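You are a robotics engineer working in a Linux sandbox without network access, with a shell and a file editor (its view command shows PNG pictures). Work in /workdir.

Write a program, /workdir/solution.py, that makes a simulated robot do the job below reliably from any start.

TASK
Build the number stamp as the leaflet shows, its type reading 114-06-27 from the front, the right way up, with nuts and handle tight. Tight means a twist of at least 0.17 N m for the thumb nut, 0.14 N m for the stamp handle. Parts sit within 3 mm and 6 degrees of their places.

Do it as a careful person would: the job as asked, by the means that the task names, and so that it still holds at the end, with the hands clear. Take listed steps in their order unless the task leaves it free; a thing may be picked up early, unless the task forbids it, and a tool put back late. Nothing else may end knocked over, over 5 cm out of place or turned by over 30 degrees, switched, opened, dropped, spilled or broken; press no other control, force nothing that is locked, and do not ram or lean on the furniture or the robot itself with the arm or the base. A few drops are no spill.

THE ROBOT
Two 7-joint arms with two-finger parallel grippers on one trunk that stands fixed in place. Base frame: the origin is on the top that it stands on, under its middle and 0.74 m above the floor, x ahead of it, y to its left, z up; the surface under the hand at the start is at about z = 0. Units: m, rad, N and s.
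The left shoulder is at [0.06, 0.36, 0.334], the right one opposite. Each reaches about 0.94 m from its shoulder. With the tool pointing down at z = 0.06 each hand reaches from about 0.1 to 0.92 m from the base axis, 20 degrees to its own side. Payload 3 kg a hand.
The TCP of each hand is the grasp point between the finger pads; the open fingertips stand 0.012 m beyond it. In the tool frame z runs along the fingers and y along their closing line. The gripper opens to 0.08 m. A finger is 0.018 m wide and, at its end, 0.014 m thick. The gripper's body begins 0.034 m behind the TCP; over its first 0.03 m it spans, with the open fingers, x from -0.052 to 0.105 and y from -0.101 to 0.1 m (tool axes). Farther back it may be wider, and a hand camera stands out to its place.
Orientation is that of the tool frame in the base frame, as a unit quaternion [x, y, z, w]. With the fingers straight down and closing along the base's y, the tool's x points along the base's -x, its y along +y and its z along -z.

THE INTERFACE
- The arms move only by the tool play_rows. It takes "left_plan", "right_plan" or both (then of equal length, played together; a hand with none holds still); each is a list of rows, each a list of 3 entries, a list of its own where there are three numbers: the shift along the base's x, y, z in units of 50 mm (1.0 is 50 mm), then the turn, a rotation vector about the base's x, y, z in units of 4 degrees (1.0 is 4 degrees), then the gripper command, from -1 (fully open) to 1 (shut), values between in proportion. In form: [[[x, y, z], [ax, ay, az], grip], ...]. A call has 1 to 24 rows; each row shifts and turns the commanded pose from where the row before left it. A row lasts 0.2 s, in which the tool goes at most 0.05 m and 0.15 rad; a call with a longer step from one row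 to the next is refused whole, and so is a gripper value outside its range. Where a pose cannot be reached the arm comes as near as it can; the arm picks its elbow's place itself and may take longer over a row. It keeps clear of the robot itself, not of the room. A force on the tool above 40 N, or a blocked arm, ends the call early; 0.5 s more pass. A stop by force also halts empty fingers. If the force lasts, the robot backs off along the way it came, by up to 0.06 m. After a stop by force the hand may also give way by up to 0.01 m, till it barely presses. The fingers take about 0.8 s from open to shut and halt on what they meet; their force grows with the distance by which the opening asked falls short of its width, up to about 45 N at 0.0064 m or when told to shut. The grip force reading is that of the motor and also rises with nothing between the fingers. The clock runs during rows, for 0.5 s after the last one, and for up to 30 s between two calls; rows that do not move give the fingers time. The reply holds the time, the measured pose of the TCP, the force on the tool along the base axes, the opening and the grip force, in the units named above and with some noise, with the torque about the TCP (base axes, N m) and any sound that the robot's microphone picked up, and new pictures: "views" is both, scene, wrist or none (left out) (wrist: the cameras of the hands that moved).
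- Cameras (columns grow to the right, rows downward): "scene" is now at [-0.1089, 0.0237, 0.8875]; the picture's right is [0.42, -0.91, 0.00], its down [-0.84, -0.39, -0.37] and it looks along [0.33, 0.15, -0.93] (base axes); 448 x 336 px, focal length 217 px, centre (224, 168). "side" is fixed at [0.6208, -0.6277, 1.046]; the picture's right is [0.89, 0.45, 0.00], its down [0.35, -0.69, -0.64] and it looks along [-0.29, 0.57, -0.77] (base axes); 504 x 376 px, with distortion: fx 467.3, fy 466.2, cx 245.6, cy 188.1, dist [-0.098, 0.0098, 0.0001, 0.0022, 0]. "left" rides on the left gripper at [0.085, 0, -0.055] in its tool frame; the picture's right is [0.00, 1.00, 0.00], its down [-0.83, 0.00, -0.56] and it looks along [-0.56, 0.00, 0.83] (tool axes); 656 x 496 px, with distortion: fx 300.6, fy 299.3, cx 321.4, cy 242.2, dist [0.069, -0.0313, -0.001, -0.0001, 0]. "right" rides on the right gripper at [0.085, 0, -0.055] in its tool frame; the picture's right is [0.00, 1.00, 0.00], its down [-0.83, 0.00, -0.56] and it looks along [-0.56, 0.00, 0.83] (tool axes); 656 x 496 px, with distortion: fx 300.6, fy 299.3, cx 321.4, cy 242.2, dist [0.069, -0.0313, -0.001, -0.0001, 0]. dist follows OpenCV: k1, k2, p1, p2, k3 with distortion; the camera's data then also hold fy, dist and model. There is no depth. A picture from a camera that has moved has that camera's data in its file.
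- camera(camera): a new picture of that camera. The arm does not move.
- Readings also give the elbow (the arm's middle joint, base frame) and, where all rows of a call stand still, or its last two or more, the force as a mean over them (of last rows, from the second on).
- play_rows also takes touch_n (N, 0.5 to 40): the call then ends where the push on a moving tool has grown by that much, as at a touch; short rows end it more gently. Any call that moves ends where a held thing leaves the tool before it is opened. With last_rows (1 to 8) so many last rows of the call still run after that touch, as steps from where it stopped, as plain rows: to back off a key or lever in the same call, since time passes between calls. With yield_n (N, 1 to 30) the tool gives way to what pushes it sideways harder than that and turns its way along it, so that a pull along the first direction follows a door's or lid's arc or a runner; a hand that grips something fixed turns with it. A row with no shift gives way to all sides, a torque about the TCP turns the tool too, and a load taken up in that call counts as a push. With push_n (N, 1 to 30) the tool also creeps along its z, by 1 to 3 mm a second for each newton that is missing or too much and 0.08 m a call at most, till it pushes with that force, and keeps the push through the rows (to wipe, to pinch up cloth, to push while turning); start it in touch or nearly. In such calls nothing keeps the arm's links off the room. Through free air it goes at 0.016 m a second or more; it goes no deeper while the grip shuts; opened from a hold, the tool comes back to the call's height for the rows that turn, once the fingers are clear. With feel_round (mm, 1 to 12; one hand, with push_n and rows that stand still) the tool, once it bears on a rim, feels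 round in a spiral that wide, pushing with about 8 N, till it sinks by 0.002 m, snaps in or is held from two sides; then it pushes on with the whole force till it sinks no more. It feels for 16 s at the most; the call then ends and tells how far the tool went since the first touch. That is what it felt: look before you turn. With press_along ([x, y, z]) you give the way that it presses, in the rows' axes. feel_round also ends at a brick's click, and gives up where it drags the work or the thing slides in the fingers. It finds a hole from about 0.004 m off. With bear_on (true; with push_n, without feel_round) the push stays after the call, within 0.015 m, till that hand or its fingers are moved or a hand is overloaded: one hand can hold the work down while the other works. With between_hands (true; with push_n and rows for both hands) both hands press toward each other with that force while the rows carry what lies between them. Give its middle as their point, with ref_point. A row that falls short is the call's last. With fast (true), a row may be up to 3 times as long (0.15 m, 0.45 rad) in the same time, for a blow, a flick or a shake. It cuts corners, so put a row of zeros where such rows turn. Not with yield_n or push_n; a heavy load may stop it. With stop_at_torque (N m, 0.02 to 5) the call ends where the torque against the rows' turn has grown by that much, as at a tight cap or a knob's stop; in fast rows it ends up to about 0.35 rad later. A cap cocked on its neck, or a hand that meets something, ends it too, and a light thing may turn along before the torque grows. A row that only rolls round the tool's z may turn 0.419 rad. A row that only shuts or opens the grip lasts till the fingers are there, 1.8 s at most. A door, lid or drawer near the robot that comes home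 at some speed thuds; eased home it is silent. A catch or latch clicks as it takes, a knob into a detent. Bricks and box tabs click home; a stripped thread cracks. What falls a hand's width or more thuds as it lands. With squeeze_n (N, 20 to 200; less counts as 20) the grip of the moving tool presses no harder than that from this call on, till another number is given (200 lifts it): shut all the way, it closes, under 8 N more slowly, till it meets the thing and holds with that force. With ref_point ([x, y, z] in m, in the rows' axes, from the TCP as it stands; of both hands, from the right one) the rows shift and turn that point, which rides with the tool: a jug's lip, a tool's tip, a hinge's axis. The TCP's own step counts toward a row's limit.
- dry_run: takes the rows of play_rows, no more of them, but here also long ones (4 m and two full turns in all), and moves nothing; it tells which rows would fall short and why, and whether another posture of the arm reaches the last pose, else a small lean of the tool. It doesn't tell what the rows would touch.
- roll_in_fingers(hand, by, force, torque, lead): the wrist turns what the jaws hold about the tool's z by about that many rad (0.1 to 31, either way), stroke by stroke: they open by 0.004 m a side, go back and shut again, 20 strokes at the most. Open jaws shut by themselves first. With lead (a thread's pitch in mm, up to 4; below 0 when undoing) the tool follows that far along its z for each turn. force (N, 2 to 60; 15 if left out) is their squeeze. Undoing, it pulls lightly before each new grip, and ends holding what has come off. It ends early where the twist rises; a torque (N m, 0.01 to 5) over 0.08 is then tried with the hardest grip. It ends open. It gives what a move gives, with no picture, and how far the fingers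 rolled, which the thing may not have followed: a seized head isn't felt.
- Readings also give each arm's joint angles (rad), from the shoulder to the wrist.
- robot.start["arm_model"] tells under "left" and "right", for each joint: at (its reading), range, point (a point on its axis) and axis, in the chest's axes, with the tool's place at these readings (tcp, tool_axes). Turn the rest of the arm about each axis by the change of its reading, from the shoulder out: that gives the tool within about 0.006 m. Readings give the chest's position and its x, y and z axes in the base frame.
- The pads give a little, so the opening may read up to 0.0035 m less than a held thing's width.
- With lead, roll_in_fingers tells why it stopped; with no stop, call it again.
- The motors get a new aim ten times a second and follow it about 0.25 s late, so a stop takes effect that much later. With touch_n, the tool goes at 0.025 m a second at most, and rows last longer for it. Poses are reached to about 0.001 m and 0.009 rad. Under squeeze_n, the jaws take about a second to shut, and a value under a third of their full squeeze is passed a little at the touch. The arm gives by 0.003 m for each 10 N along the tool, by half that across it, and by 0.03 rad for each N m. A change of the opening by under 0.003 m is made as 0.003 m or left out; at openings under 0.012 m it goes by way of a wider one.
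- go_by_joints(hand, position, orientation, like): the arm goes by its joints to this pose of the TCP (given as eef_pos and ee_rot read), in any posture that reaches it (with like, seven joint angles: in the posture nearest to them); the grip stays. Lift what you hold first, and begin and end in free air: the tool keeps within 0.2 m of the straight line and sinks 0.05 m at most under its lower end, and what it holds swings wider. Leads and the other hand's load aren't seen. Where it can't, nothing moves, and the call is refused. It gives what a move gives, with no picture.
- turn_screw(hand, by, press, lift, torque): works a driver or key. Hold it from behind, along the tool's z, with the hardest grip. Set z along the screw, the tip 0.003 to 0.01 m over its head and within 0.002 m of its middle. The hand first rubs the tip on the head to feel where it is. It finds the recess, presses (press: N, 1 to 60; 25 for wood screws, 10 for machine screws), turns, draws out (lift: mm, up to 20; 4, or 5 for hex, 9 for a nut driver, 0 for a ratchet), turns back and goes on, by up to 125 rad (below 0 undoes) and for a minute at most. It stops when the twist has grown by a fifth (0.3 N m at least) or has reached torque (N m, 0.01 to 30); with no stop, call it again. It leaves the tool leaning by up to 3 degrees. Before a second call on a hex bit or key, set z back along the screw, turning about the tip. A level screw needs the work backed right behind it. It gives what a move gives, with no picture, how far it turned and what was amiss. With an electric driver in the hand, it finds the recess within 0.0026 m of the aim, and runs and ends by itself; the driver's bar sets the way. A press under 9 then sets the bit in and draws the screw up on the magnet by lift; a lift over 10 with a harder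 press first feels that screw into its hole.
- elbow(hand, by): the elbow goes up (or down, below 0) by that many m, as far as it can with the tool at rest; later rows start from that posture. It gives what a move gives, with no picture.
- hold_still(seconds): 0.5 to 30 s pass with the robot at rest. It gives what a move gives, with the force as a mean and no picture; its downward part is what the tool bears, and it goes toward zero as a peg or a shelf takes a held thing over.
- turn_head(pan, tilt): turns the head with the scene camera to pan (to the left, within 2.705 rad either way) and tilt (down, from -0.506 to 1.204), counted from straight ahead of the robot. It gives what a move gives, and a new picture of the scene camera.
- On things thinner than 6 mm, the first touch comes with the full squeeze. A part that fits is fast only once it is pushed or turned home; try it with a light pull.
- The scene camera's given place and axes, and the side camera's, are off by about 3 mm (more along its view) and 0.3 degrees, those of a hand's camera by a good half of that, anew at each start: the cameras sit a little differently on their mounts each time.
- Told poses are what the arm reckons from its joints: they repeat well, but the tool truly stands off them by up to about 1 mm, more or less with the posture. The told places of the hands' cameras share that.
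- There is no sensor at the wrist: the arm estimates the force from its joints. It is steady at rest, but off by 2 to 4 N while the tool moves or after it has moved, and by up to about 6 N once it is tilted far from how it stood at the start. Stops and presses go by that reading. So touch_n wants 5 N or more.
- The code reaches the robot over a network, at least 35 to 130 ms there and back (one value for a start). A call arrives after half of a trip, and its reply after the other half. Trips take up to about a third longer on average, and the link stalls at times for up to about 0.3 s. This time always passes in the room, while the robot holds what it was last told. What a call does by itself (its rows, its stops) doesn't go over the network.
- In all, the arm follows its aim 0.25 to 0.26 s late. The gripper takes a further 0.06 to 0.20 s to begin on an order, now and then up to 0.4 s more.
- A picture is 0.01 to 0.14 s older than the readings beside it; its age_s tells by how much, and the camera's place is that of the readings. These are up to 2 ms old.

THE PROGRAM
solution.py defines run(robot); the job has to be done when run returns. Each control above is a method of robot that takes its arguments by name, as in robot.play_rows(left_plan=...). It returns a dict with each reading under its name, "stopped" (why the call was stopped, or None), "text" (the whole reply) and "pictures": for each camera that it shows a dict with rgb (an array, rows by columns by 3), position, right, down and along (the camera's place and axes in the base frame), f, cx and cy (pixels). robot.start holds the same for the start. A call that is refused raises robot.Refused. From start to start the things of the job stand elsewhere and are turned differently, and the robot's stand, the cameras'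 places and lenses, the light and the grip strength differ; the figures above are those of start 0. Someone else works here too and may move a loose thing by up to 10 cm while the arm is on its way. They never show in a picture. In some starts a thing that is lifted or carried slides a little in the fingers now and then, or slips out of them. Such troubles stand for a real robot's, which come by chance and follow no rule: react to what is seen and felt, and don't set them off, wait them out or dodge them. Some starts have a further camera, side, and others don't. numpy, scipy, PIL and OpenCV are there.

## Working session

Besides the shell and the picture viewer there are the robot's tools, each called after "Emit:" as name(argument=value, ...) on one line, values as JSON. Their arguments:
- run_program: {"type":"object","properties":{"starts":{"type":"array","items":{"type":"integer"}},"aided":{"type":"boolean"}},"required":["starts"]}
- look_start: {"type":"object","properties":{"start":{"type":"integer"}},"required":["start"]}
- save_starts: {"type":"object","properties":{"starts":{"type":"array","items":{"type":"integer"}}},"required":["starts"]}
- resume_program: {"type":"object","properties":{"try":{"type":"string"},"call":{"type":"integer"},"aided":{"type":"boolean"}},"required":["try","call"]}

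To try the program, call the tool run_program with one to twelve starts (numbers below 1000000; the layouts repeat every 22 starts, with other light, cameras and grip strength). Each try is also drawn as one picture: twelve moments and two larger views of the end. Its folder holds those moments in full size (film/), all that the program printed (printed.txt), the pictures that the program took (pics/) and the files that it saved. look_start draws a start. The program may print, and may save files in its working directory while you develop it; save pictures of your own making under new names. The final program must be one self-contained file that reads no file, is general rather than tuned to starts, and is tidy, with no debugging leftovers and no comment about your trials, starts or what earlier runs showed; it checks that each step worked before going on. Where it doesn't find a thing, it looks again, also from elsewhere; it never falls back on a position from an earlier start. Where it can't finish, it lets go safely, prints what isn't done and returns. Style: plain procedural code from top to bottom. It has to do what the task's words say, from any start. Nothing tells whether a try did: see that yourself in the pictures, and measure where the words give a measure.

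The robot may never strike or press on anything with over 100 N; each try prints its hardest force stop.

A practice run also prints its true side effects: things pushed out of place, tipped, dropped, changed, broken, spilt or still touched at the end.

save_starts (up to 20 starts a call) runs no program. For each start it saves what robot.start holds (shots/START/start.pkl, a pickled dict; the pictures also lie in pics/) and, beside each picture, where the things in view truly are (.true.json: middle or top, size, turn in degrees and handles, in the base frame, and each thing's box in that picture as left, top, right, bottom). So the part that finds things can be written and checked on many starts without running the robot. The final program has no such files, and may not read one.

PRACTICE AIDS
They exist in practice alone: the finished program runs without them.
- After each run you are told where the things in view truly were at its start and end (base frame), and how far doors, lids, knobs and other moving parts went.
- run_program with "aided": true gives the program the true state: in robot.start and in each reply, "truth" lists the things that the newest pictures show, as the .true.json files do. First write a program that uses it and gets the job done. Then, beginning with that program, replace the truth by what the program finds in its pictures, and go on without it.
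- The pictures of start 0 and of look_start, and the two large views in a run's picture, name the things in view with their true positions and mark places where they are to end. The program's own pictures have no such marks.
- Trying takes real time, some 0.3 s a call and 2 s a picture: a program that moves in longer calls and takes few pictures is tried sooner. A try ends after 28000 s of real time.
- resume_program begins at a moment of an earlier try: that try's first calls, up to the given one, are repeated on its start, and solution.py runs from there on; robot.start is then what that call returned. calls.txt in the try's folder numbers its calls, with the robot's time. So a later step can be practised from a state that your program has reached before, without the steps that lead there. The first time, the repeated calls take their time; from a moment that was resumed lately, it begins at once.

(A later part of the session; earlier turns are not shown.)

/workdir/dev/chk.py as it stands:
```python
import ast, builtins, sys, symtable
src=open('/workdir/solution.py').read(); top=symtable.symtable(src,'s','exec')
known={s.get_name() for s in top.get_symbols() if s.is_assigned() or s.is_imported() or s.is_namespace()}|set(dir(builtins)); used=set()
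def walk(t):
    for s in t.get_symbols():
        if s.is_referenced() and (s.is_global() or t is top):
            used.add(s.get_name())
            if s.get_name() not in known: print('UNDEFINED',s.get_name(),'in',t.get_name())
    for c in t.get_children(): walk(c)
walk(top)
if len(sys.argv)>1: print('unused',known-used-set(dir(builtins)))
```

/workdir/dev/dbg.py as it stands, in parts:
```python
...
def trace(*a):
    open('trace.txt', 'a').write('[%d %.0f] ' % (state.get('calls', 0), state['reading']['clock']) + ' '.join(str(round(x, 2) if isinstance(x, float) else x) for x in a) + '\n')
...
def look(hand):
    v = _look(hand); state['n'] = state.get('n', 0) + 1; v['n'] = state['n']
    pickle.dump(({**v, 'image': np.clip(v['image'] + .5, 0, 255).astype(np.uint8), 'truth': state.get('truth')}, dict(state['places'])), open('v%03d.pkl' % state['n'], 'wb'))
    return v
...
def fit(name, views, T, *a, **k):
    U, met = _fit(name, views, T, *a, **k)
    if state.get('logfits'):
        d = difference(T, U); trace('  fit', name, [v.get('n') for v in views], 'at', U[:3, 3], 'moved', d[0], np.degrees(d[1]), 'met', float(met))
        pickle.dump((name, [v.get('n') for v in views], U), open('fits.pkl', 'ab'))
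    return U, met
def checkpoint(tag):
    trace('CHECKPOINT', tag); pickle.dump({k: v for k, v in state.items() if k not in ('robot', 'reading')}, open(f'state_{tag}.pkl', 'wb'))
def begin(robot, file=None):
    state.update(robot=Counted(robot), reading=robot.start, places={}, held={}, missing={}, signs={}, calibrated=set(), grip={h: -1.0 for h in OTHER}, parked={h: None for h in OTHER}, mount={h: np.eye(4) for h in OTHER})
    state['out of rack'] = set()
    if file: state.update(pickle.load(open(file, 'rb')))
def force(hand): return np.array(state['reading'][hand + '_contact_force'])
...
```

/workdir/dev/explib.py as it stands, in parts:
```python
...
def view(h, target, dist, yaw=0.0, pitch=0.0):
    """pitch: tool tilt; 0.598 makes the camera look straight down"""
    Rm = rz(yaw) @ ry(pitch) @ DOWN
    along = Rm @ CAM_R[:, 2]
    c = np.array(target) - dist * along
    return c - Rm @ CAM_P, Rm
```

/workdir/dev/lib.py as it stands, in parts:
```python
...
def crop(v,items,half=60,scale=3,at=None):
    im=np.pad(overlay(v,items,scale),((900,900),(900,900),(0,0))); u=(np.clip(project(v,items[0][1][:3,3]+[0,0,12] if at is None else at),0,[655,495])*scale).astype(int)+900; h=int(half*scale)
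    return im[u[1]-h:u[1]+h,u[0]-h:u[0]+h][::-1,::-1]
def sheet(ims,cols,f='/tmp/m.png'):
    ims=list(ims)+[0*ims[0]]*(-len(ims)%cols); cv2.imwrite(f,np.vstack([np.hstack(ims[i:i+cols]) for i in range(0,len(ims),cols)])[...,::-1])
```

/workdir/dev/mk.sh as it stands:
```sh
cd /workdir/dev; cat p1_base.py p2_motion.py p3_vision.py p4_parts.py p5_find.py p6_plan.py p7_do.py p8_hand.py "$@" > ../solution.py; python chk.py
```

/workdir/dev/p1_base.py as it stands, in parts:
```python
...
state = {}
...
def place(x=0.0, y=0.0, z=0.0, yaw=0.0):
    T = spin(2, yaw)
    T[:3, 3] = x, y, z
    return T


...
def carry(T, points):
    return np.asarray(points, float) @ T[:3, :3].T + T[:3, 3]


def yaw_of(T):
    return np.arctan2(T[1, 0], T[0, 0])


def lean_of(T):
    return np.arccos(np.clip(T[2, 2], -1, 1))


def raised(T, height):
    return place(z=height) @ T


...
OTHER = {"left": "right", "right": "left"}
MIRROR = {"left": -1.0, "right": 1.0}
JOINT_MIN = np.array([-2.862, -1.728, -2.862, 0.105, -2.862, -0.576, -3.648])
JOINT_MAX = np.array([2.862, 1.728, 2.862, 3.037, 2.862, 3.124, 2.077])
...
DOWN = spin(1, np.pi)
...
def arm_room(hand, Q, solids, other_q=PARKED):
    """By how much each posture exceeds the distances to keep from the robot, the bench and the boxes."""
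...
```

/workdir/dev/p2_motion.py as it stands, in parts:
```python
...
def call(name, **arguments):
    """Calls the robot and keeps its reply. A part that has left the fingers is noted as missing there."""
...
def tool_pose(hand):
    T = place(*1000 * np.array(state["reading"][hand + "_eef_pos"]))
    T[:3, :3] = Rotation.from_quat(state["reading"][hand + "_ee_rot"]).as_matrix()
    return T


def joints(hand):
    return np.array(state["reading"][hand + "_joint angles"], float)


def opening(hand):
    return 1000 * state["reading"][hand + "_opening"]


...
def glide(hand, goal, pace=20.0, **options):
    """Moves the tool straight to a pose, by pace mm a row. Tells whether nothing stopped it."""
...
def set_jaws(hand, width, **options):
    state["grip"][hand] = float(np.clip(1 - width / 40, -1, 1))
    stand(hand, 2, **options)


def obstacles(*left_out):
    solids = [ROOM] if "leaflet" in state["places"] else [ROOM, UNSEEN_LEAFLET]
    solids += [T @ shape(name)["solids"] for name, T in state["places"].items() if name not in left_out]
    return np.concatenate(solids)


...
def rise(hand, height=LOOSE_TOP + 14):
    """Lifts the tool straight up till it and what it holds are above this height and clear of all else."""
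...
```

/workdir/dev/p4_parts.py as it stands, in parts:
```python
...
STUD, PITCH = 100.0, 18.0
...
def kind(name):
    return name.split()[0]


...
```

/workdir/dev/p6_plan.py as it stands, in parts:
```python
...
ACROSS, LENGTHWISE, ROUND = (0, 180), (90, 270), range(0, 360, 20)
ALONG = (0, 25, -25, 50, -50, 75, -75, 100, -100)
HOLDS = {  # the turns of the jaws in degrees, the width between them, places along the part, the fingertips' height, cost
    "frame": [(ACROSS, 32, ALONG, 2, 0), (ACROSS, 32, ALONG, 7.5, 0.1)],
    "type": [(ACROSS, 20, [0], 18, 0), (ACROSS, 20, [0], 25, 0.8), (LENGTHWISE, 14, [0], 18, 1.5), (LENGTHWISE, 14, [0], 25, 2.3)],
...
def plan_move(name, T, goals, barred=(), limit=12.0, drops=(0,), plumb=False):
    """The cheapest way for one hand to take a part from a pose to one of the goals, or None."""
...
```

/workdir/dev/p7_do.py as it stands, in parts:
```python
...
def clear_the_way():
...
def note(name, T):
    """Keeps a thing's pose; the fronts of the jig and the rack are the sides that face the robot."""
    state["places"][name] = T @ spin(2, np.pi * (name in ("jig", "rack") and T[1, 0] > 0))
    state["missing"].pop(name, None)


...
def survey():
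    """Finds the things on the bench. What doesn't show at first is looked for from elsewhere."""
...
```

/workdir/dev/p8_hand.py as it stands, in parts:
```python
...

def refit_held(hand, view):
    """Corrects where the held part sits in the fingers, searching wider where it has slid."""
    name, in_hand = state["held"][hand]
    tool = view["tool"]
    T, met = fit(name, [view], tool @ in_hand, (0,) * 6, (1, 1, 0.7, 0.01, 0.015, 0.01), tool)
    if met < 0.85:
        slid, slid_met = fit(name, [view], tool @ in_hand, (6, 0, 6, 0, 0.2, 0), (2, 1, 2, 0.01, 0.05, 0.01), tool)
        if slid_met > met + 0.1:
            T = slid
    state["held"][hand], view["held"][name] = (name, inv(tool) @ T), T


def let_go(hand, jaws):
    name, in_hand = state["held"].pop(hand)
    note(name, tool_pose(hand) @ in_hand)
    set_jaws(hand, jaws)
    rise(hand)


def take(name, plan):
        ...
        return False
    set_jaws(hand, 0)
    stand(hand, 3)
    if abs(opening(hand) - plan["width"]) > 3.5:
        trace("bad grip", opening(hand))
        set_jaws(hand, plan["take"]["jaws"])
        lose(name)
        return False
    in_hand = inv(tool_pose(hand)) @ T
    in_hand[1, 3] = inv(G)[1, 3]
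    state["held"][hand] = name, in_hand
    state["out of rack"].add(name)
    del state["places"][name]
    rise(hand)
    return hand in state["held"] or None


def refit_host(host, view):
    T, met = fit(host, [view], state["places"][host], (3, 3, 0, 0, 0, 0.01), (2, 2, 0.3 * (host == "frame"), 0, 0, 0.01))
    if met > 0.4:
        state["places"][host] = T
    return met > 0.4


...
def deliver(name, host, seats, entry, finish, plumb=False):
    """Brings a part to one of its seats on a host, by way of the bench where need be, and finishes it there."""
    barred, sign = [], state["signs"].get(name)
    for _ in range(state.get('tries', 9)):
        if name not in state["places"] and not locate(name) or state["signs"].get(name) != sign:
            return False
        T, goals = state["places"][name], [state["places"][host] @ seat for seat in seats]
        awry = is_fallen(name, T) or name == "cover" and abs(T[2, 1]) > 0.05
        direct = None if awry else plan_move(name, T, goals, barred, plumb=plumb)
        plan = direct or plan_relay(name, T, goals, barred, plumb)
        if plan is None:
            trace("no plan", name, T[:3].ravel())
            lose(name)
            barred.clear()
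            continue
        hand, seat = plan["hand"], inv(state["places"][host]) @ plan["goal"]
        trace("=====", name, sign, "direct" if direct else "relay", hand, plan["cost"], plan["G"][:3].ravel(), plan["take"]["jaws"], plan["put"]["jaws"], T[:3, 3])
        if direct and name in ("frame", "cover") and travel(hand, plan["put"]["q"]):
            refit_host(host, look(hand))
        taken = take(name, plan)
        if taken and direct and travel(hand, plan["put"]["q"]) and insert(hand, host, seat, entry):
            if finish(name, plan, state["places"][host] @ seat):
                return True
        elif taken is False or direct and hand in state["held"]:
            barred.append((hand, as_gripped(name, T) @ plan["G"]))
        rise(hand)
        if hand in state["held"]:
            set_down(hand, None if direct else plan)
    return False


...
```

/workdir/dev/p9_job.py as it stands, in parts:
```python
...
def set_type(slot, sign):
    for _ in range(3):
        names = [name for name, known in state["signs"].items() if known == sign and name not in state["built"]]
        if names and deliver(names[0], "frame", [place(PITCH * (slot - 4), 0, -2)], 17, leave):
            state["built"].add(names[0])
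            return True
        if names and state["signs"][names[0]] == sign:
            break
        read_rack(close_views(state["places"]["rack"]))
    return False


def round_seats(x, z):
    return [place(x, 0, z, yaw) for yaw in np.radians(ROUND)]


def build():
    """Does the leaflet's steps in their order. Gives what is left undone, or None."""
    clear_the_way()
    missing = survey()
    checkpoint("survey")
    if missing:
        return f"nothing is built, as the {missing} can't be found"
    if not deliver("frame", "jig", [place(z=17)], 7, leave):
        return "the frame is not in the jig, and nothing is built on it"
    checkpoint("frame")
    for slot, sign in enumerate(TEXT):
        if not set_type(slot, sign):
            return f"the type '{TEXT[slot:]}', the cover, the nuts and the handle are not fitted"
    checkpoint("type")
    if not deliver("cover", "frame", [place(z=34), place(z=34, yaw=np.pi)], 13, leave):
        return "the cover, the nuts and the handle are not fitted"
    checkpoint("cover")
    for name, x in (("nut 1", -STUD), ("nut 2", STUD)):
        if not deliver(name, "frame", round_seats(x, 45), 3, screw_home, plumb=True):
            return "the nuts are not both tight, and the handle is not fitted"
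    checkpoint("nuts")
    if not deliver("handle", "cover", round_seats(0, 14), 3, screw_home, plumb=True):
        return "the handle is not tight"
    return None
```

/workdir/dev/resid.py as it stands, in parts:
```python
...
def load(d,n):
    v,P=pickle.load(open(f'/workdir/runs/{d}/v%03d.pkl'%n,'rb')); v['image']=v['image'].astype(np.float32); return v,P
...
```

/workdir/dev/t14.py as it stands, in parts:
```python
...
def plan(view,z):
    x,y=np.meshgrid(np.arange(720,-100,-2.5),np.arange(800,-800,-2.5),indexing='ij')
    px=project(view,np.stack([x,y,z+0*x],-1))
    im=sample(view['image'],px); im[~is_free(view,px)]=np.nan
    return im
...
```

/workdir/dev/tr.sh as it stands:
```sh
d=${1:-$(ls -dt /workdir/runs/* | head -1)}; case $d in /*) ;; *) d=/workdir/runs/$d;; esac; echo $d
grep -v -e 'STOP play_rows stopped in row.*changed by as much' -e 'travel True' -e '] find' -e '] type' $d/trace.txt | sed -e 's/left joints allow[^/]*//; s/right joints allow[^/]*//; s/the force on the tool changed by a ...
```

```bash
cd /workdir/dev; cat vw.py | head -30; cat > t33.py <<'E'
from lib import *
d='/workdir/runs/020_start13'
ims=[]
for f in sorted(glob.glob(d+'/v*.pkl')):
    v,P=pickle.load(open(f,'rb')); v['image']=v['image'].astype(np.float32)
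    if 'nut 1' in v['held']:
        state['places']=P; T=v['held']['nut 1']
        tr=[(t['name'],t['centre'],t['tilt']) for t in v['truth'] if 'nut' in t['name'] or 'frame' in t['name']]
        U,met=fit('nut 1',[v],T,(0,)*6,(1,1,.7,.01,.015,.01),v['tool'])
        print(f[-8:],v['hand'],'tool',v['tool'][:3,3],'gap',round(v['gap'],1),'held',T[:3,3],'fit',U[:3,3],round(met,2),'stud',carry(P['frame'],[-100,0,45]),tr)
        ims.append(crop(v,[('nut 1',U),('frame',P['frame'])],80,3))
sheet(ims,3)
E
python t33.py; sh tr.sh 020_start13 | grep -A3 -e 'colour nut 1 0.59' | cut -c1-250
```

```text
from lib import *
# vw.py rundir cols half scale n n n ... : views with the fits drawn
d='/workdir/runs/'+sys.argv[1]; cols=int(sys.argv[2]); half=int(sys.argv[3]); sc=float(sys.argv[4])
fits=[]
if os.path.exists(d+'/fits.pkl'):
    f=open(d+'/fits.pkl','rb')
    while True:
        try: fits.append(pickle.load(f))
        except EOFError: break
ims=[]
for n in map(int,sys.argv[5:]):
    v,state['places']=pickle.load(open(d+'/v%03d.pkl'%n,'rb'))
    items=list({a:(a,U) for a,ns,U in fits if n in ns}.values())
    im=overlay(v,items,sc)[::-1,::-1] if not half else crop(v,items,half,sc,at=carry(v['tool'],[0,0,18]))
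    im=im.copy(); cv2.putText(im,str(n),(5,20),0,.7,(255,255,0),2); ims.append(im)
sheet(ims,cols)
v077.pkl left tool [246.6   0.2 106.9] gap 22.2 held [246.61   0.52  92.8 ] fit [246.49  -0.24  92.75] 0.78 stud [246.01   0.02  62.29] [('stamp frame', [0.239, -0.1, 0.04], 0), ('thumb nut', [0.298, -0.251, 0.008], 0), ('thumb nut', [0.246, 0.001, 0.101], 0)]
v078.pkl left tool [245.3   4.7  88.8] gap 22.2 held [245.16   0.17  72.22] fit [245.09   0.17  72.22] 0.97 stud [245.77  -0.34  62.27] [('stamp frame', [0.239, -0.1, 0.04], 0), ('thumb nut', [0.298, -0.251, 0.008], 0), ('thumb nut', [0.245, 0.006, 0.082], 0)]
v085.pkl right tool [245.9   0.1 106.7] gap 21.8 held [245.99   0.03  92.6 ] fit [245.51   0.17  92.2 ] 0.5 stud [245.5   -0.12  62.25] [('stamp frame', [0.239, -0.1, 0.04], 0), ('thumb nut', [0.298, -0.251, 0.008], 0), ('thumb nut', [0.246, 0.0, 0.1], 180)]
v086.pkl right tool [244.    1.2  87.3] gap 21.8 held [245.56   0.12  72.01] fit [245.64   0.17  72.01] 0.64 stud [245.85   0.06  62.04] [('stamp frame', [0.239, -0.1, 0.04], 0), ('thumb nut', [0.298, -0.251, 0.008], 0), ('thumb nut', [0.245, 0.0, 0.081], 172)]
v090.pkl left tool [246.8   0.1 106. ] gap 22.2 held [246.81   0.76  91.11] fit [246.92   0.78  91.11] 0.47 stud [246.08   0.05  61.81] [('stamp frame', [0.239, -0.09, 0.059], 10), ('thumb nut', [0.298, -0.251, 0.008], 0), ('thumb nut', [0.247, 0.004, 0.102], 170)]
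v091.pkl left tool [242.7   1.   87.6] gap 22.2 held [242.71   1.79  72.67] fit [243.04   2.43  72.31] 0.54 stud [241.73   1.42  61.85] [('stamp frame', [0.237, -0.092, 0.049], 4), ('thumb nut', [0.298, -0.251, 0.008], 0), ('thumb nut', [0.243, 0.005, 0.083], 176)]
[279 361] colour nut 1 0.59
[281 363] at grasp [0.29 -0.48 0.5] [0. -0.11 -0.23]
[290 375] down [245.6 4.1 76.9] F [-1.6 0.7 0.6] M [-0.01, -0.17, -0.1] open 22.2 grip 35.9 | / stopped in row 4 (left hand): TOUCH
[290 375] err [-0.02 -0.34 -1.93] [-0. 0.15 0.15]
```

View /tmp/m.png

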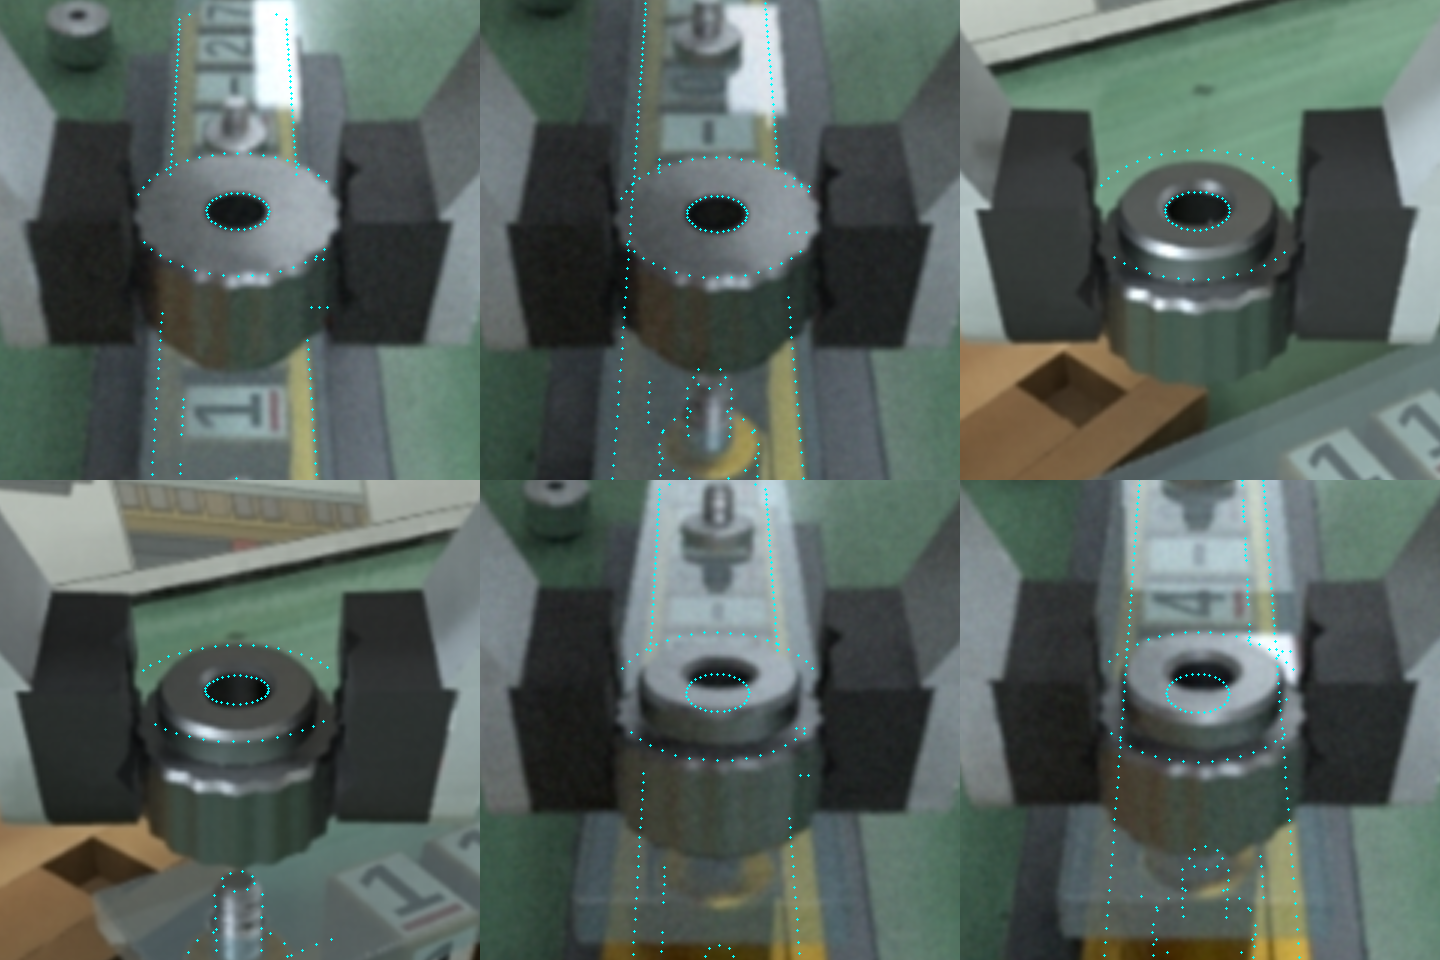

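```bash
cd /workdir/dev; python - <<'E'
s=open('p8_hand.py').read()
a=s.index('def refit_held'); b=s.index('def let_go')
s=s[:a]+'''def refit_held(hand, view):
    """Corrects where the held part sits in the fingers, in which it may have sunk or swung."""
    name, in_hand = state["held"][hand]
    tool = view["tool"]
    pads = place(*tool[:3, 3], np.arctan2(-tool[0, 1], tool[1, 1]))
    turn = 0 if kind(name) in ("nut", "handle") else 0.01
    T, met = fit(name, [view], tool @ in_hand, (0,) * 6, (0.3 * (name in ("frame", "cover")), 1, 1, turn, turn, turn), pads)
    if met < 0.7:
        slid, slid_met = fit(name, [view], tool @ in_hand, (6, 0, 6, 0, 0.2, 0), (2, 1, 2, 0.01, 0.05, 0.01), pads)
        trace("slid?", float(met), float(slid_met), (inv(tool) @ slid)[:3, 3] - in_hand[:3, 3], np.degrees(lean_of(slid)))
        if slid_met > met + 0.2:
            T = slid
    state["held"][hand], view["held"][name] = (name, inv(tool) @ T), T
    held_truth(hand, view, met)


'''+s[b:]
s=s.replace('''    in_hand = inv(tool_pose(hand)) @ T
    in_hand[1, 3] = inv(G)[1, 3]
''','''    turn = 0 if kind(name) in ("nut", "handle") else 0.02
    T, _ = fit(name, [look(hand)], T, (0,) * 6, (1.5, 1.5, 0, 0, 0, turn))
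    in_hand = inv(tool_pose(hand)) @ T
''')
s=s.replace('''        state["places"][host] = T
    return met > 0.4''','''        state["places"][host] = T
        state["places"].update({name: T @ seat for name, seat in state["built"].items()})
    return met > 0.4''')
s=s.replace('''            if finish(name, plan, state["places"][host] @ seat):
                return True''','''            if finish(name, plan, state["places"][host] @ seat):
                if host == "frame":
                    state["built"][name] = seat
                    note(name, state["places"][host] @ seat)
                return True''')
s=s.replace("plan_move(name, T, goals, barred, plumb=plumb)","plan_move(name, T, goals, barred, 5.5, plumb=plumb)")
open('p8_hand.py','w').write(s)
s=open('p6_plan.py').read()
s=s.replace("(ACROSS, 32, ALONG, 7.5, 0.1)],","(ACROSS, 32, ALONG, 7.5, 0.1), (LENGTHWISE, 14.6, (STUD, -STUD), 17, 1.5)],")
open('p6_plan.py','w').write(s)
s=open('p9_job.py').read()
s=s.replace('''            state["built"].add(names[0])\n''','')
s=s.replace('deliver("handle", "cover", round_seats(0, 14)','deliver("handle", "frame", round_seats(0, 48)')
open('p9_job.py','w').write(s)
s=open('dbg.py').read()
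s=s.replace("state['out of rack'] = set()","state['out of rack'] = set(); state['built'] = {}")
s+='''
MIDDLE = {'type': (0, 0, 18), 'nut': (0, 0, 7.5), 'handle': (0, 0, 18), 'cover': (0, 0, 7.5), 'frame': (0, -7, 23)}
def truth_of(name, T):
    c = carry(T, MIDDLE[kind(name)]); ts = [t for t in state.get('truth') or [] if kind(name) in t['name']]
    return min(ts, key=lambda t: norm(np.array(t['centre']) * 1000 - c), default=None), c
def held_truth(hand, view, met):
    name, in_hand = state['held'][hand]; T = view['tool'] @ in_hand; t, c = truth_of(name, T)
    if t:
        e = (np.array(t['centre']) * 1000 - c) @ view['tool'][:3, :3]
        if np.abs(e).max() > 1.3 or t['tilt'] > 1 or met < 0.7 or state.get('verbose'): trace('HELD', view.get('n'), name, 'true-believed', e.round(1), 'tilt', t['tilt'], 'believed', round(np.degrees(lean_of(T)), 1), 'met', float(met))
'''
open('dbg.py','w').write(s)
E
cat > x8.py <<'E'

def free_roll(hand, way):
    rolls = np.arange(0, 5.5, 0.1)
    Q = joints(hand) + np.outer(way * MIRROR[hand] * rolls, np.eye(7)[6])
    free = ((np.minimum(Q - JOINT_MIN, JOINT_MAX - Q)[:, 6] > 0.25) | (rolls < 0.15)) & (arm_room(hand, Q, obstacles(), joints(OTHER[hand])) > -8)
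    return rolls[max(np.cumprod(free).sum() - 1, 0)]
def roll(hand, angle, pace=0.4, **options):
    count = int(np.ceil(abs(angle) / pace))
    if count: call("play_rows", **{hand + "_plan": [[[0, 0, 0], list(tool_pose(hand)[:3, 2] * np.degrees(angle / count) / 4), state["grip"][hand]]] * count}, **options)
def st(tag, hand, name, goal):
    t, c = truth_of(name, goal); r = state['reading']
    trace(tag, (tool_pose(hand)[:3, 3] - goal[:3, 3]).round(1), 'lean %.1f' % np.degrees(np.arccos(-tool_pose(hand)[2, 2])), 'q', joints(hand).round(1), 'Fz', force(hand)[2], 'Mz', r[hand + '_moment'][2], 'op %.1f' % opening(hand), 'g', r[hand + '_grasp_force'], '|', t['centre'], t['yaw'], t['tilt'], [l for l in r['text'].split('\n') if 'sound' in l or 'short' in l or 'reach' in l or 'heard' in l])
def exp(name, plan, goal):
    hand = plan['hand']; G = state['held'][hand][1]; del state['held'][hand]; T0 = tool_pose(hand); st('contact', hand, name, goal)
    glide(hand, raised(T0, -1.2), 2); st('pressed', hand, name, goal)
    roll(hand, -free_roll(hand, -1)); st('back', hand, name, goal); turned = 0
    for k in range(10):
        a = free_roll(hand, 1); roll(hand, a, stop_at_torque=state['tq']); turned += a; st('fwd %.1f' % a, hand, name, goal)
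        stopped = state['reading']['stopped']
        if stopped:
            for j in range(3): roll(hand, 0.1); st(' more', hand, name, goal)
        set_jaws(hand, plan['width'] + 8); st(' open', hand, name, goal)
        roll(hand, -free_roll(hand, -1))
        z = T0[2, 3] - min(turned / 6.283, 5.5)
        glide(hand, place(*goal[:2, 3], z, yaw_of(tool_pose(hand) @ DOWN)) @ DOWN, 3)
        set_jaws(hand, 0, squeeze_n=20 if not stopped else 200); 
        if stopped and state.get('last'): break
        state['last'] = stopped
    state['last'] = None
    set_jaws(hand, plan['width'] + 12, squeeze_n=200); note(name, raised(goal, -5.5)); rise(hand); look(hand); return True
def run(robot):
    begin(robot); P = state['places']; state['tries'] = 2; state['verbose'] = 1; clear_the_way(); survey()
    assert deliver('frame', 'jig', [place(z=17)], 7, leave); checkpoint('frame')
    assert deliver('cover', 'frame', [place(z=34), place(z=34, yaw=np.pi)], 13, leave); checkpoint('cover')
    for name, x, z, tq in (('nut 1', -100, 45, 0.3), ('nut 2', 100, 45, 0.5), ('handle', 0, 48, 0.3)):
        state['tq'] = tq; deliver(name, 'frame', round_seats(x, z), 3, exp, True)
E
sh mk.sh p9_job.py dbg.py x8.py
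```

```text
(no output)
```

Emit:
run_program(starts=[3], aided=true)

```text
start 3: the program crashed; ended at 104 s after 64 calls; force stops 0; side effects: none; picture: runs/021_start3/film.png
truly, at the start (base frame, m): stamp frame middle [0.047, -0.24, 0.023], turned -3.0 degrees; number type middle [0.271, 0.293, 0.023], turned -103.0 degrees; number type middle [0.315, 0.236, 0.023], turned -103.0 degrees; number type middle [0.196, 0.216, 0.023], turned -103.0 degrees; dash type middle [0.336, 0.325, 0.023], turned -103.0 degrees; number type middle [0.227, 0.351, 0.023], turned -103.0 degrees; number type middle [0.25, 0.204, 0.023], turned -103.0 degrees; dash type middle [0.206, 0.261, 0.023], turned -103.0 degrees; number type middle [0.326, 0.28, 0.023], turned -103.0 degrees; number type middle [0.282, 0.338, 0.023], turned -103.0 degrees; stamp cover middle [0.259, -0.261, 0.017], turned 106.0 degrees; thumb nut middle [0.379, -0.067, 0.008], turned -56.0 degrees; thumb nut middle [0.491, -0.163, 0.008], turned 29.0 degrees; stamp handle middle [0.354, -0.451, 0.018], turned -135.0 degrees; stamp leaflet middle [0.56, 0.113, 0.133], turned -102.0 degrees; spare type middle [0.305, 0.191, 0.023], turned -103.0 degrees
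truly, at the end (base frame, m): stamp frame middle [0.319, -0.159, 0.023], turned 90.0 degrees; number type middle [0.271, 0.293, 0.023], turned -103.0 degrees; number type middle [0.315, 0.236, 0.023], turned -103.0 degrees; number type middle [0.196, 0.216, 0.023], turned -103.0 degrees; dash type middle [0.336, 0.325, 0.023], turned -103.0 degrees; number type middle [0.227, 0.351, 0.023], turned -103.0 degrees; number type middle [0.25, 0.204, 0.023], turned -103.0 degrees; dash type middle [0.206, 0.261, 0.023], turned -103.0 degrees; number type middle [0.326, 0.28, 0.023], turned -103.0 degrees; number type middle [0.282, 0.338, 0.023], turned -103.0 degrees; stamp cover middle [0.305, -0.321, 0.008], turned 109.0 degrees; thumb nut middle [0.407, -0.049, 0.011], turned 75.0 degrees; thumb nut middle [0.491, -0.163, 0.008], turned 29.0 degrees; stamp handle middle [0.354, -0.451, 0.018], turned -135.0 degrees; cover rest middle [0.239, -0.325, 0.006], turned -82.0 degrees; stamp leaflet middle [0.56, 0.113, 0.133], turned -102.0 degrees
Traceback (most recent call last):
  File "solution.py", line 1487, in run
    assert deliver('frame', 'jig', [place(z=17)], 7, leave); checkpoint('frame')
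           ~~~~~~~^^^^^^^^^^^^^^^^^^^^^^^^^^^^^^^^^^^^^^^^^
AssertionError
```

```bash
cd /workdir/dev; sh tr.sh | cut -c1-220 | head -150
```

```text
/workdir/runs/021_start3
[4 6] refused left [-0.07 -0.39 -0.01 2.45 -0. 1.09 -0.08] [0. -0.9 0. 1.9 0. 1.7 -0.3] [480. 395. 345.] [310. 360. 722.] it found no way there; nothing moved
[6 9] refused right [0.38 -0.2 0.13 2.26 0.03 1.08 0.49] [0. -0.9 0. 1.9 0. 1.7 -0.3] [480. -122. 345.] [310. -360. 722.] it found no way there; nothing moved
[15 20] mount left [-2.7 0.45 1.05] 0.9725686
[30 35] mount right [1.29 0.56 0.61] 0.9760575
[40 55] ===== frame None relay right 7.47 [0. 1. -0. -100. 0.98 -0. -0.17 0. -0.17 0. -0.98 30.38] 30.6 30.6 [46.15 -234.03 0.]
[41 68] refused left [-0.27 -0.36 -0.02 2.98 0.55 0.99 0.5] [0. -0.9 0. 1.9 0. 1.7 -0.3] [301. 362. 152.] [310. 360. 722.] it found no way there; nothing moved
[43 72] no route right [0. -0.9 -0. 1.9 -0. 1.7 -0.3] [2.52 0.1 -0.48 2.81 -2.82 -0.42 0.2]
[43 72] ===== frame None relay right 7.96 [0. 1. -0. 100. 0.94 -0. -0.34 0. -0.34 0. -0.94 31.35] 30.6 30.6 [46.15 -234.03 0.]
[47 90] colour frame 0.36
[49 92] colour frame 0.25
[51 94] at grasp [-0.15 -0.57 -0.65] [-0.04 0.03 0.11]
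[55 98] refused right [0.65 0.25 0.63 2.78 2.69 -0.55 0.2] [1.16 -0.21 0.35 2.67 2.32 -0.47 -0.32] [147. -238. 97.] [215. -47. 235.] it found no way there; nothing moved
[57 102] refused right [1.16 -0.22 0.35 2.67 2.32 -0.46 -0.32] [0.28 -0.1 -0.72 2.94 0.82 -0.13 -2.07] [214. -47. 236.] [368. -581. 140.] it found no way there; nothing moved
[57 102] refused right [1.16 -0.22 0.35 2.67 2.32 -0.46 -0.32] [0.72 -0.16 -0.18 2.8 1.57 -0.3 -1.19] [214. -47. 236.] [449. -291. 205.] it found no way there; nothing moved
[58 102] STOP go_by_joints stopped (right hand): the held thing left the tool; the commanded pose is now the measured one
[58 104] LOST frame 0.0 [368.6 -142.5 224.6]
```

View /workdir/runs/021_start3/film.png

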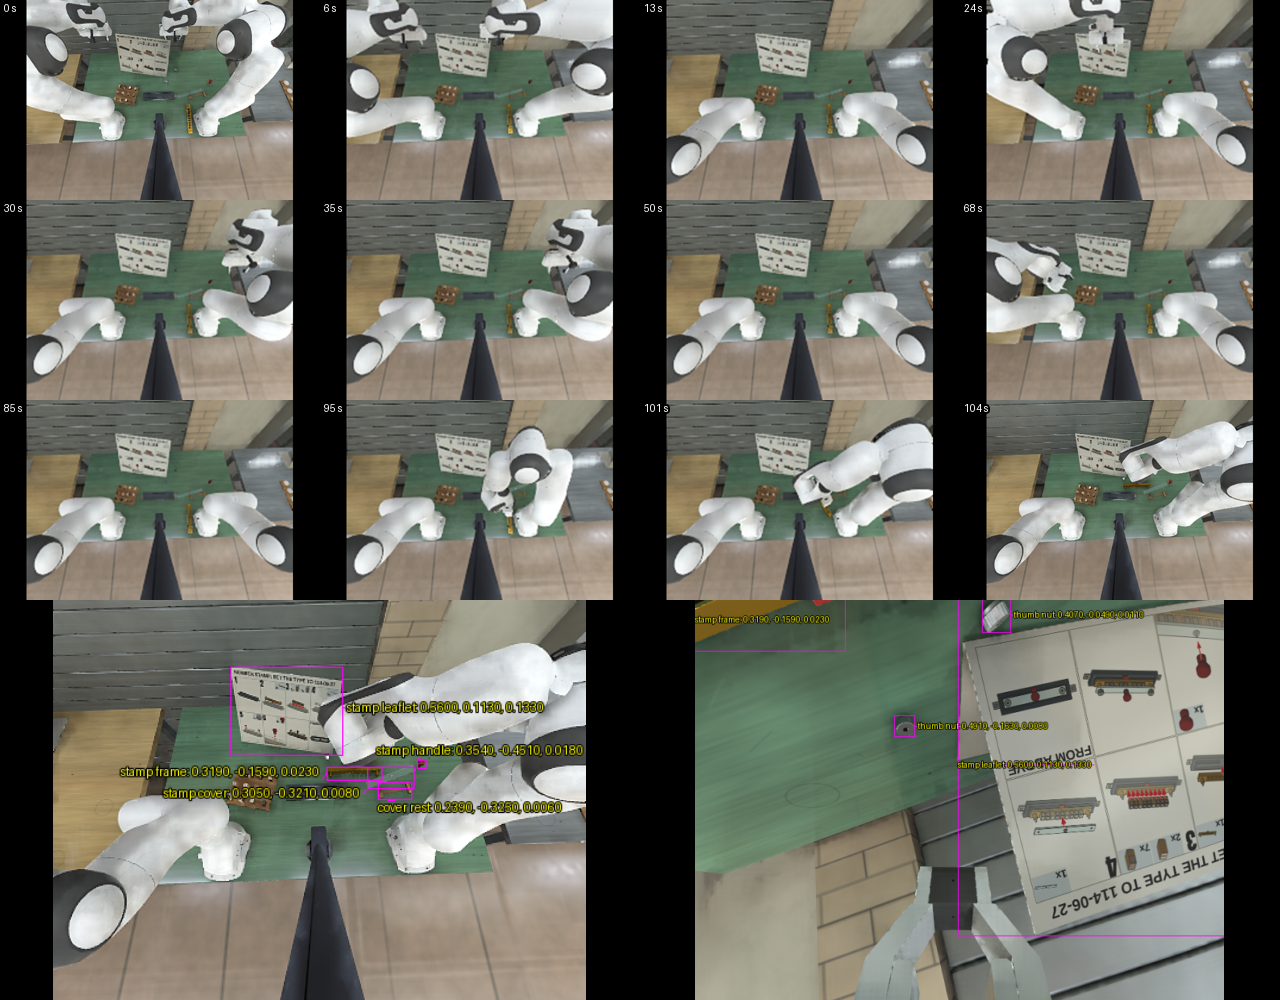

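```bash
cd /workdir/runs/021_start3; ls film; sed -n 50,62p calls.txt | cut -c1-250
```

```text
00_0s.png
01_6s.png
02_13s.png
03_24s.png
04_30s.png
05_35s.png
06_50s.png
07_68s.png
08_85s.png
09_95s.png
10_101s.png
11_104s.png
50 93.1 s play_rows
51 94.0 s play_rows
52 95.4 s play_rows
53 96.5 s play_rows
54 96.6 s camera
55 98.2 s play_rows
56 100.6 s go_by_joints
57 101.8 s go_by_joints
58 103.6 s go_by_joints
```

```bash
cd /workdir/dev; python t31.py 3 frame | awk '{ if ($0 ~ /w14/) print }' | cut -c1-200 | head -30
```

```text
4.8 w14 z29 toolx [-0. -1. -0.] z [ 0.  0. -1.] f30 b17  l n44 [-73. 147. 168. 386.  62.] inf r n43 [272. 119.   0. -26.  62.] inf
4.8 w14 z29 toolx [-0. -1. -0.] z [ 0.  0. -1.] f30 b17  l n62 [-99. -80. 161. 384.  83.] inf r n49 [273.  46.  16. -52.  83.] inf
4.8 w14 z29 toolx [ 0.  1. -0.] z [-0. -0. -1.] f30 b17  l n69 [-48. 119. 169. 369.  62.] inf r n45 [278. 119.   6.   6.  62.] inf
4.8 w14 z29 toolx [ 0.  1. -0.] z [-0. -0. -1.] f30 b17  l n72 [-39.  12. 160. 389.  83.] inf r n58 [276.  44.  16.   8.  83.] inf
5.2 w14 z30 toolx [-0.  -1.   0.2] z [-0.  -0.2 -1. ] f30 b18  l n46 [-61. 119. 156. 376.  60.] inf r n102 [244.  96.  -3. -14.  60.] inf
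5.2 w14 z30 toolx [-0.  -1.  -0.2] z [ 0.   0.2 -1. ] f30 b18  l n48 [-81. 156. 175. 409.  64.] inf
5.2 w14 z30 toolx [-0.  -1.   0.2] z [-0.  -0.2 -1. ] f30 b18  l n64 [-82.  45. 156. 380.  83.] inf r n103 [242.   9.  27. -35.  83.] inf
5.2 w14 z30 toolx [-0.  -1.  -0.2] z [ 0.   0.2 -1. ] f30 b18  l n62 [-112.   -5.  171.  417.   83.] inf r n68 [307.  76.  -0. -65.  83.] inf
5.2 w14 z30 toolx [0.  1.  0.2] z [ 0.   0.2 -1. ] f30 b18  l n66 [-57. 128. 179. 365.  64.] inf
5.2 w14 z30 toolx [ 0.   1.  -0.2] z [-0.  -0.2 -1. ] f30 b18  l n72 [-31. 110. 161. 312.  60.] inf r n115 [243.  93.  24.  16.  60.] inf
5.2 w14 z30 toolx [0.  1.  0.2] z [ 0.   0.2 -1. ] f30 b18  l n68 [-50. -39. 174. 388.  83.] inf r n57 [309.  72.  -0.  -3.  83.] inf
5.2 w14 z30 toolx [ 0.   1.  -0.2] z [-0.  -0.2 -1. ] f30 b18  l n76 [-27. -25. 149. 359.  83.] inf r n115 [252.  20.  32.  20.  83.] 2.1
5.7 w14 z31 toolx [-0.  -0.9  0.3] z [-0.  -0.3 -0.9] f30 b19  l n121 [-47.  53. 142. 321.  56.] inf r n77 [213.  54.  -2.  -0.  56.] inf
5.7 w14 z31 toolx [-0.  -0.9 -0.3] z [ 0.   0.3 -0.9] f30 b19  l n44 [-86. 148. 185. 424.  62.] inf
5.7 w14 z31 toolx [-0.  -0.9  0.3] z [-0.  -0.3 -0.9] f30 b19  l n126 [-64. -21. 184. 391.  79.] inf r n71 [222. -12.  28. -17.  79.] inf
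5.7 w14 z31 toolx [-0.  -0.9 -0.3] z [ 0.   0.3 -0.9] f30 b19  l n61 [-122.    2.  187.  357.   79.] inf r n48 [434. 138. -35. -75.  79.] inf
5.7 w14 z31 toolx [0.  0.9 0.3] z [ 0.   0.3 -0.9] f30 b19  l n62 [-69. 139. 189. 368.  62.] inf
5.7 w14 z31 toolx [ 0.   0.9 -0.3] z [-0.  -0.3 -0.9] f30 b19  l n122 [-28. 103. 151. 350.  56.] inf r n96 [225.  57.  38.  19.  56.] 2.0
5.7 w14 z31 toolx [0.  0.9 0.3] z [ 0.   0.3 -0.9] f30 b19  l n61 [-62. -11. 185. 393.  79.] inf r n25 [320.  86. -14. -15.  79.] inf
5.7 w14 z31 toolx [ 0.   0.9 -0.3] z [-0.  -0.3 -0.9] f30 b19  l n131 [-25. -20. 145. 337.  79.] inf r n87 [238.   6.  24.  22.  79.] inf
6.4 w14 z32 toolx [-0.  -0.9  0.5] z [-0.  -0.5 -0.9] f30 b20  l n235 [-33.  -8. 153. 289.  48.] inf r n23 [191.  24.   5.  14.  48.] inf
6.4 w14 z32 toolx [-0.  -0.9 -0.5] z [ 0.   0.5 -0.9] f30 b20  l n42 [-88.  97. 194. 436.  57.] inf
6.4 w14 z32 toolx [-0.  -0.9  0.5] z [-0.  -0.5 -0.9] f30 b20  l n227 [-47. -37. 164. 296.  72.] inf r n52 [255.  22.  29.  -0.  72.] 3.0
6.4 w14 z32 toolx [-0.  -0.9 -0.5] z [ 0.   0.5 -0.9] f30 b20  l n56 [-125.  -33.  194.  408.   72.] inf r n60 [437. 139. -26. -78.  72.] inf
6.4 w14 z32 toolx [0.  0.9 0.5] z [ 0.   0.5 -0.9] f30 b20  l n57 [-85. 151. 197. 393.  57.] inf
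6.4 w14 z32 toolx [ 0.   0.9 -0.5] z [-0.  -0.5 -0.9] f30 b20  l n253 [-27.  21. 137. 280.  48.] inf r n43 [180.  38.  57.  20.  48.] inf
6.4 w14 z32 toolx [0.  0.9 0.5] z [ 0.   0.5 -0.9] f30 b20  l n59 [-75.  -5. 195. 394.  72.] inf r n50 [381. 102. -25. -28.  72.] inf
6.4 w14 z32 toolx [ 0.   0.9 -0.5] z [-0.  -0.5 -0.9] f30 b20  l n245 [-24. -20. 160. 277.  72.] inf r n51 [255.  22.  26.  23.  72.] 4.2
7.2 w14 z32 toolx [-0.  -0.8  0.6] z [-0.  -0.6 -0.8] f30 b17  l n166 [-25.  87. 153. 313.  37.] inf r n86 [234.  55.  16.  22.  37.] 2.4
7.2 w14 z32 toolx [-0.  -0.8 -0.6] z [ 0.   0.6 -0.8] f30 b19  l n40 [-91.  43. 202. 441.  50.] inf r n42 [441. 169. -48. -44.  50.] inf
```

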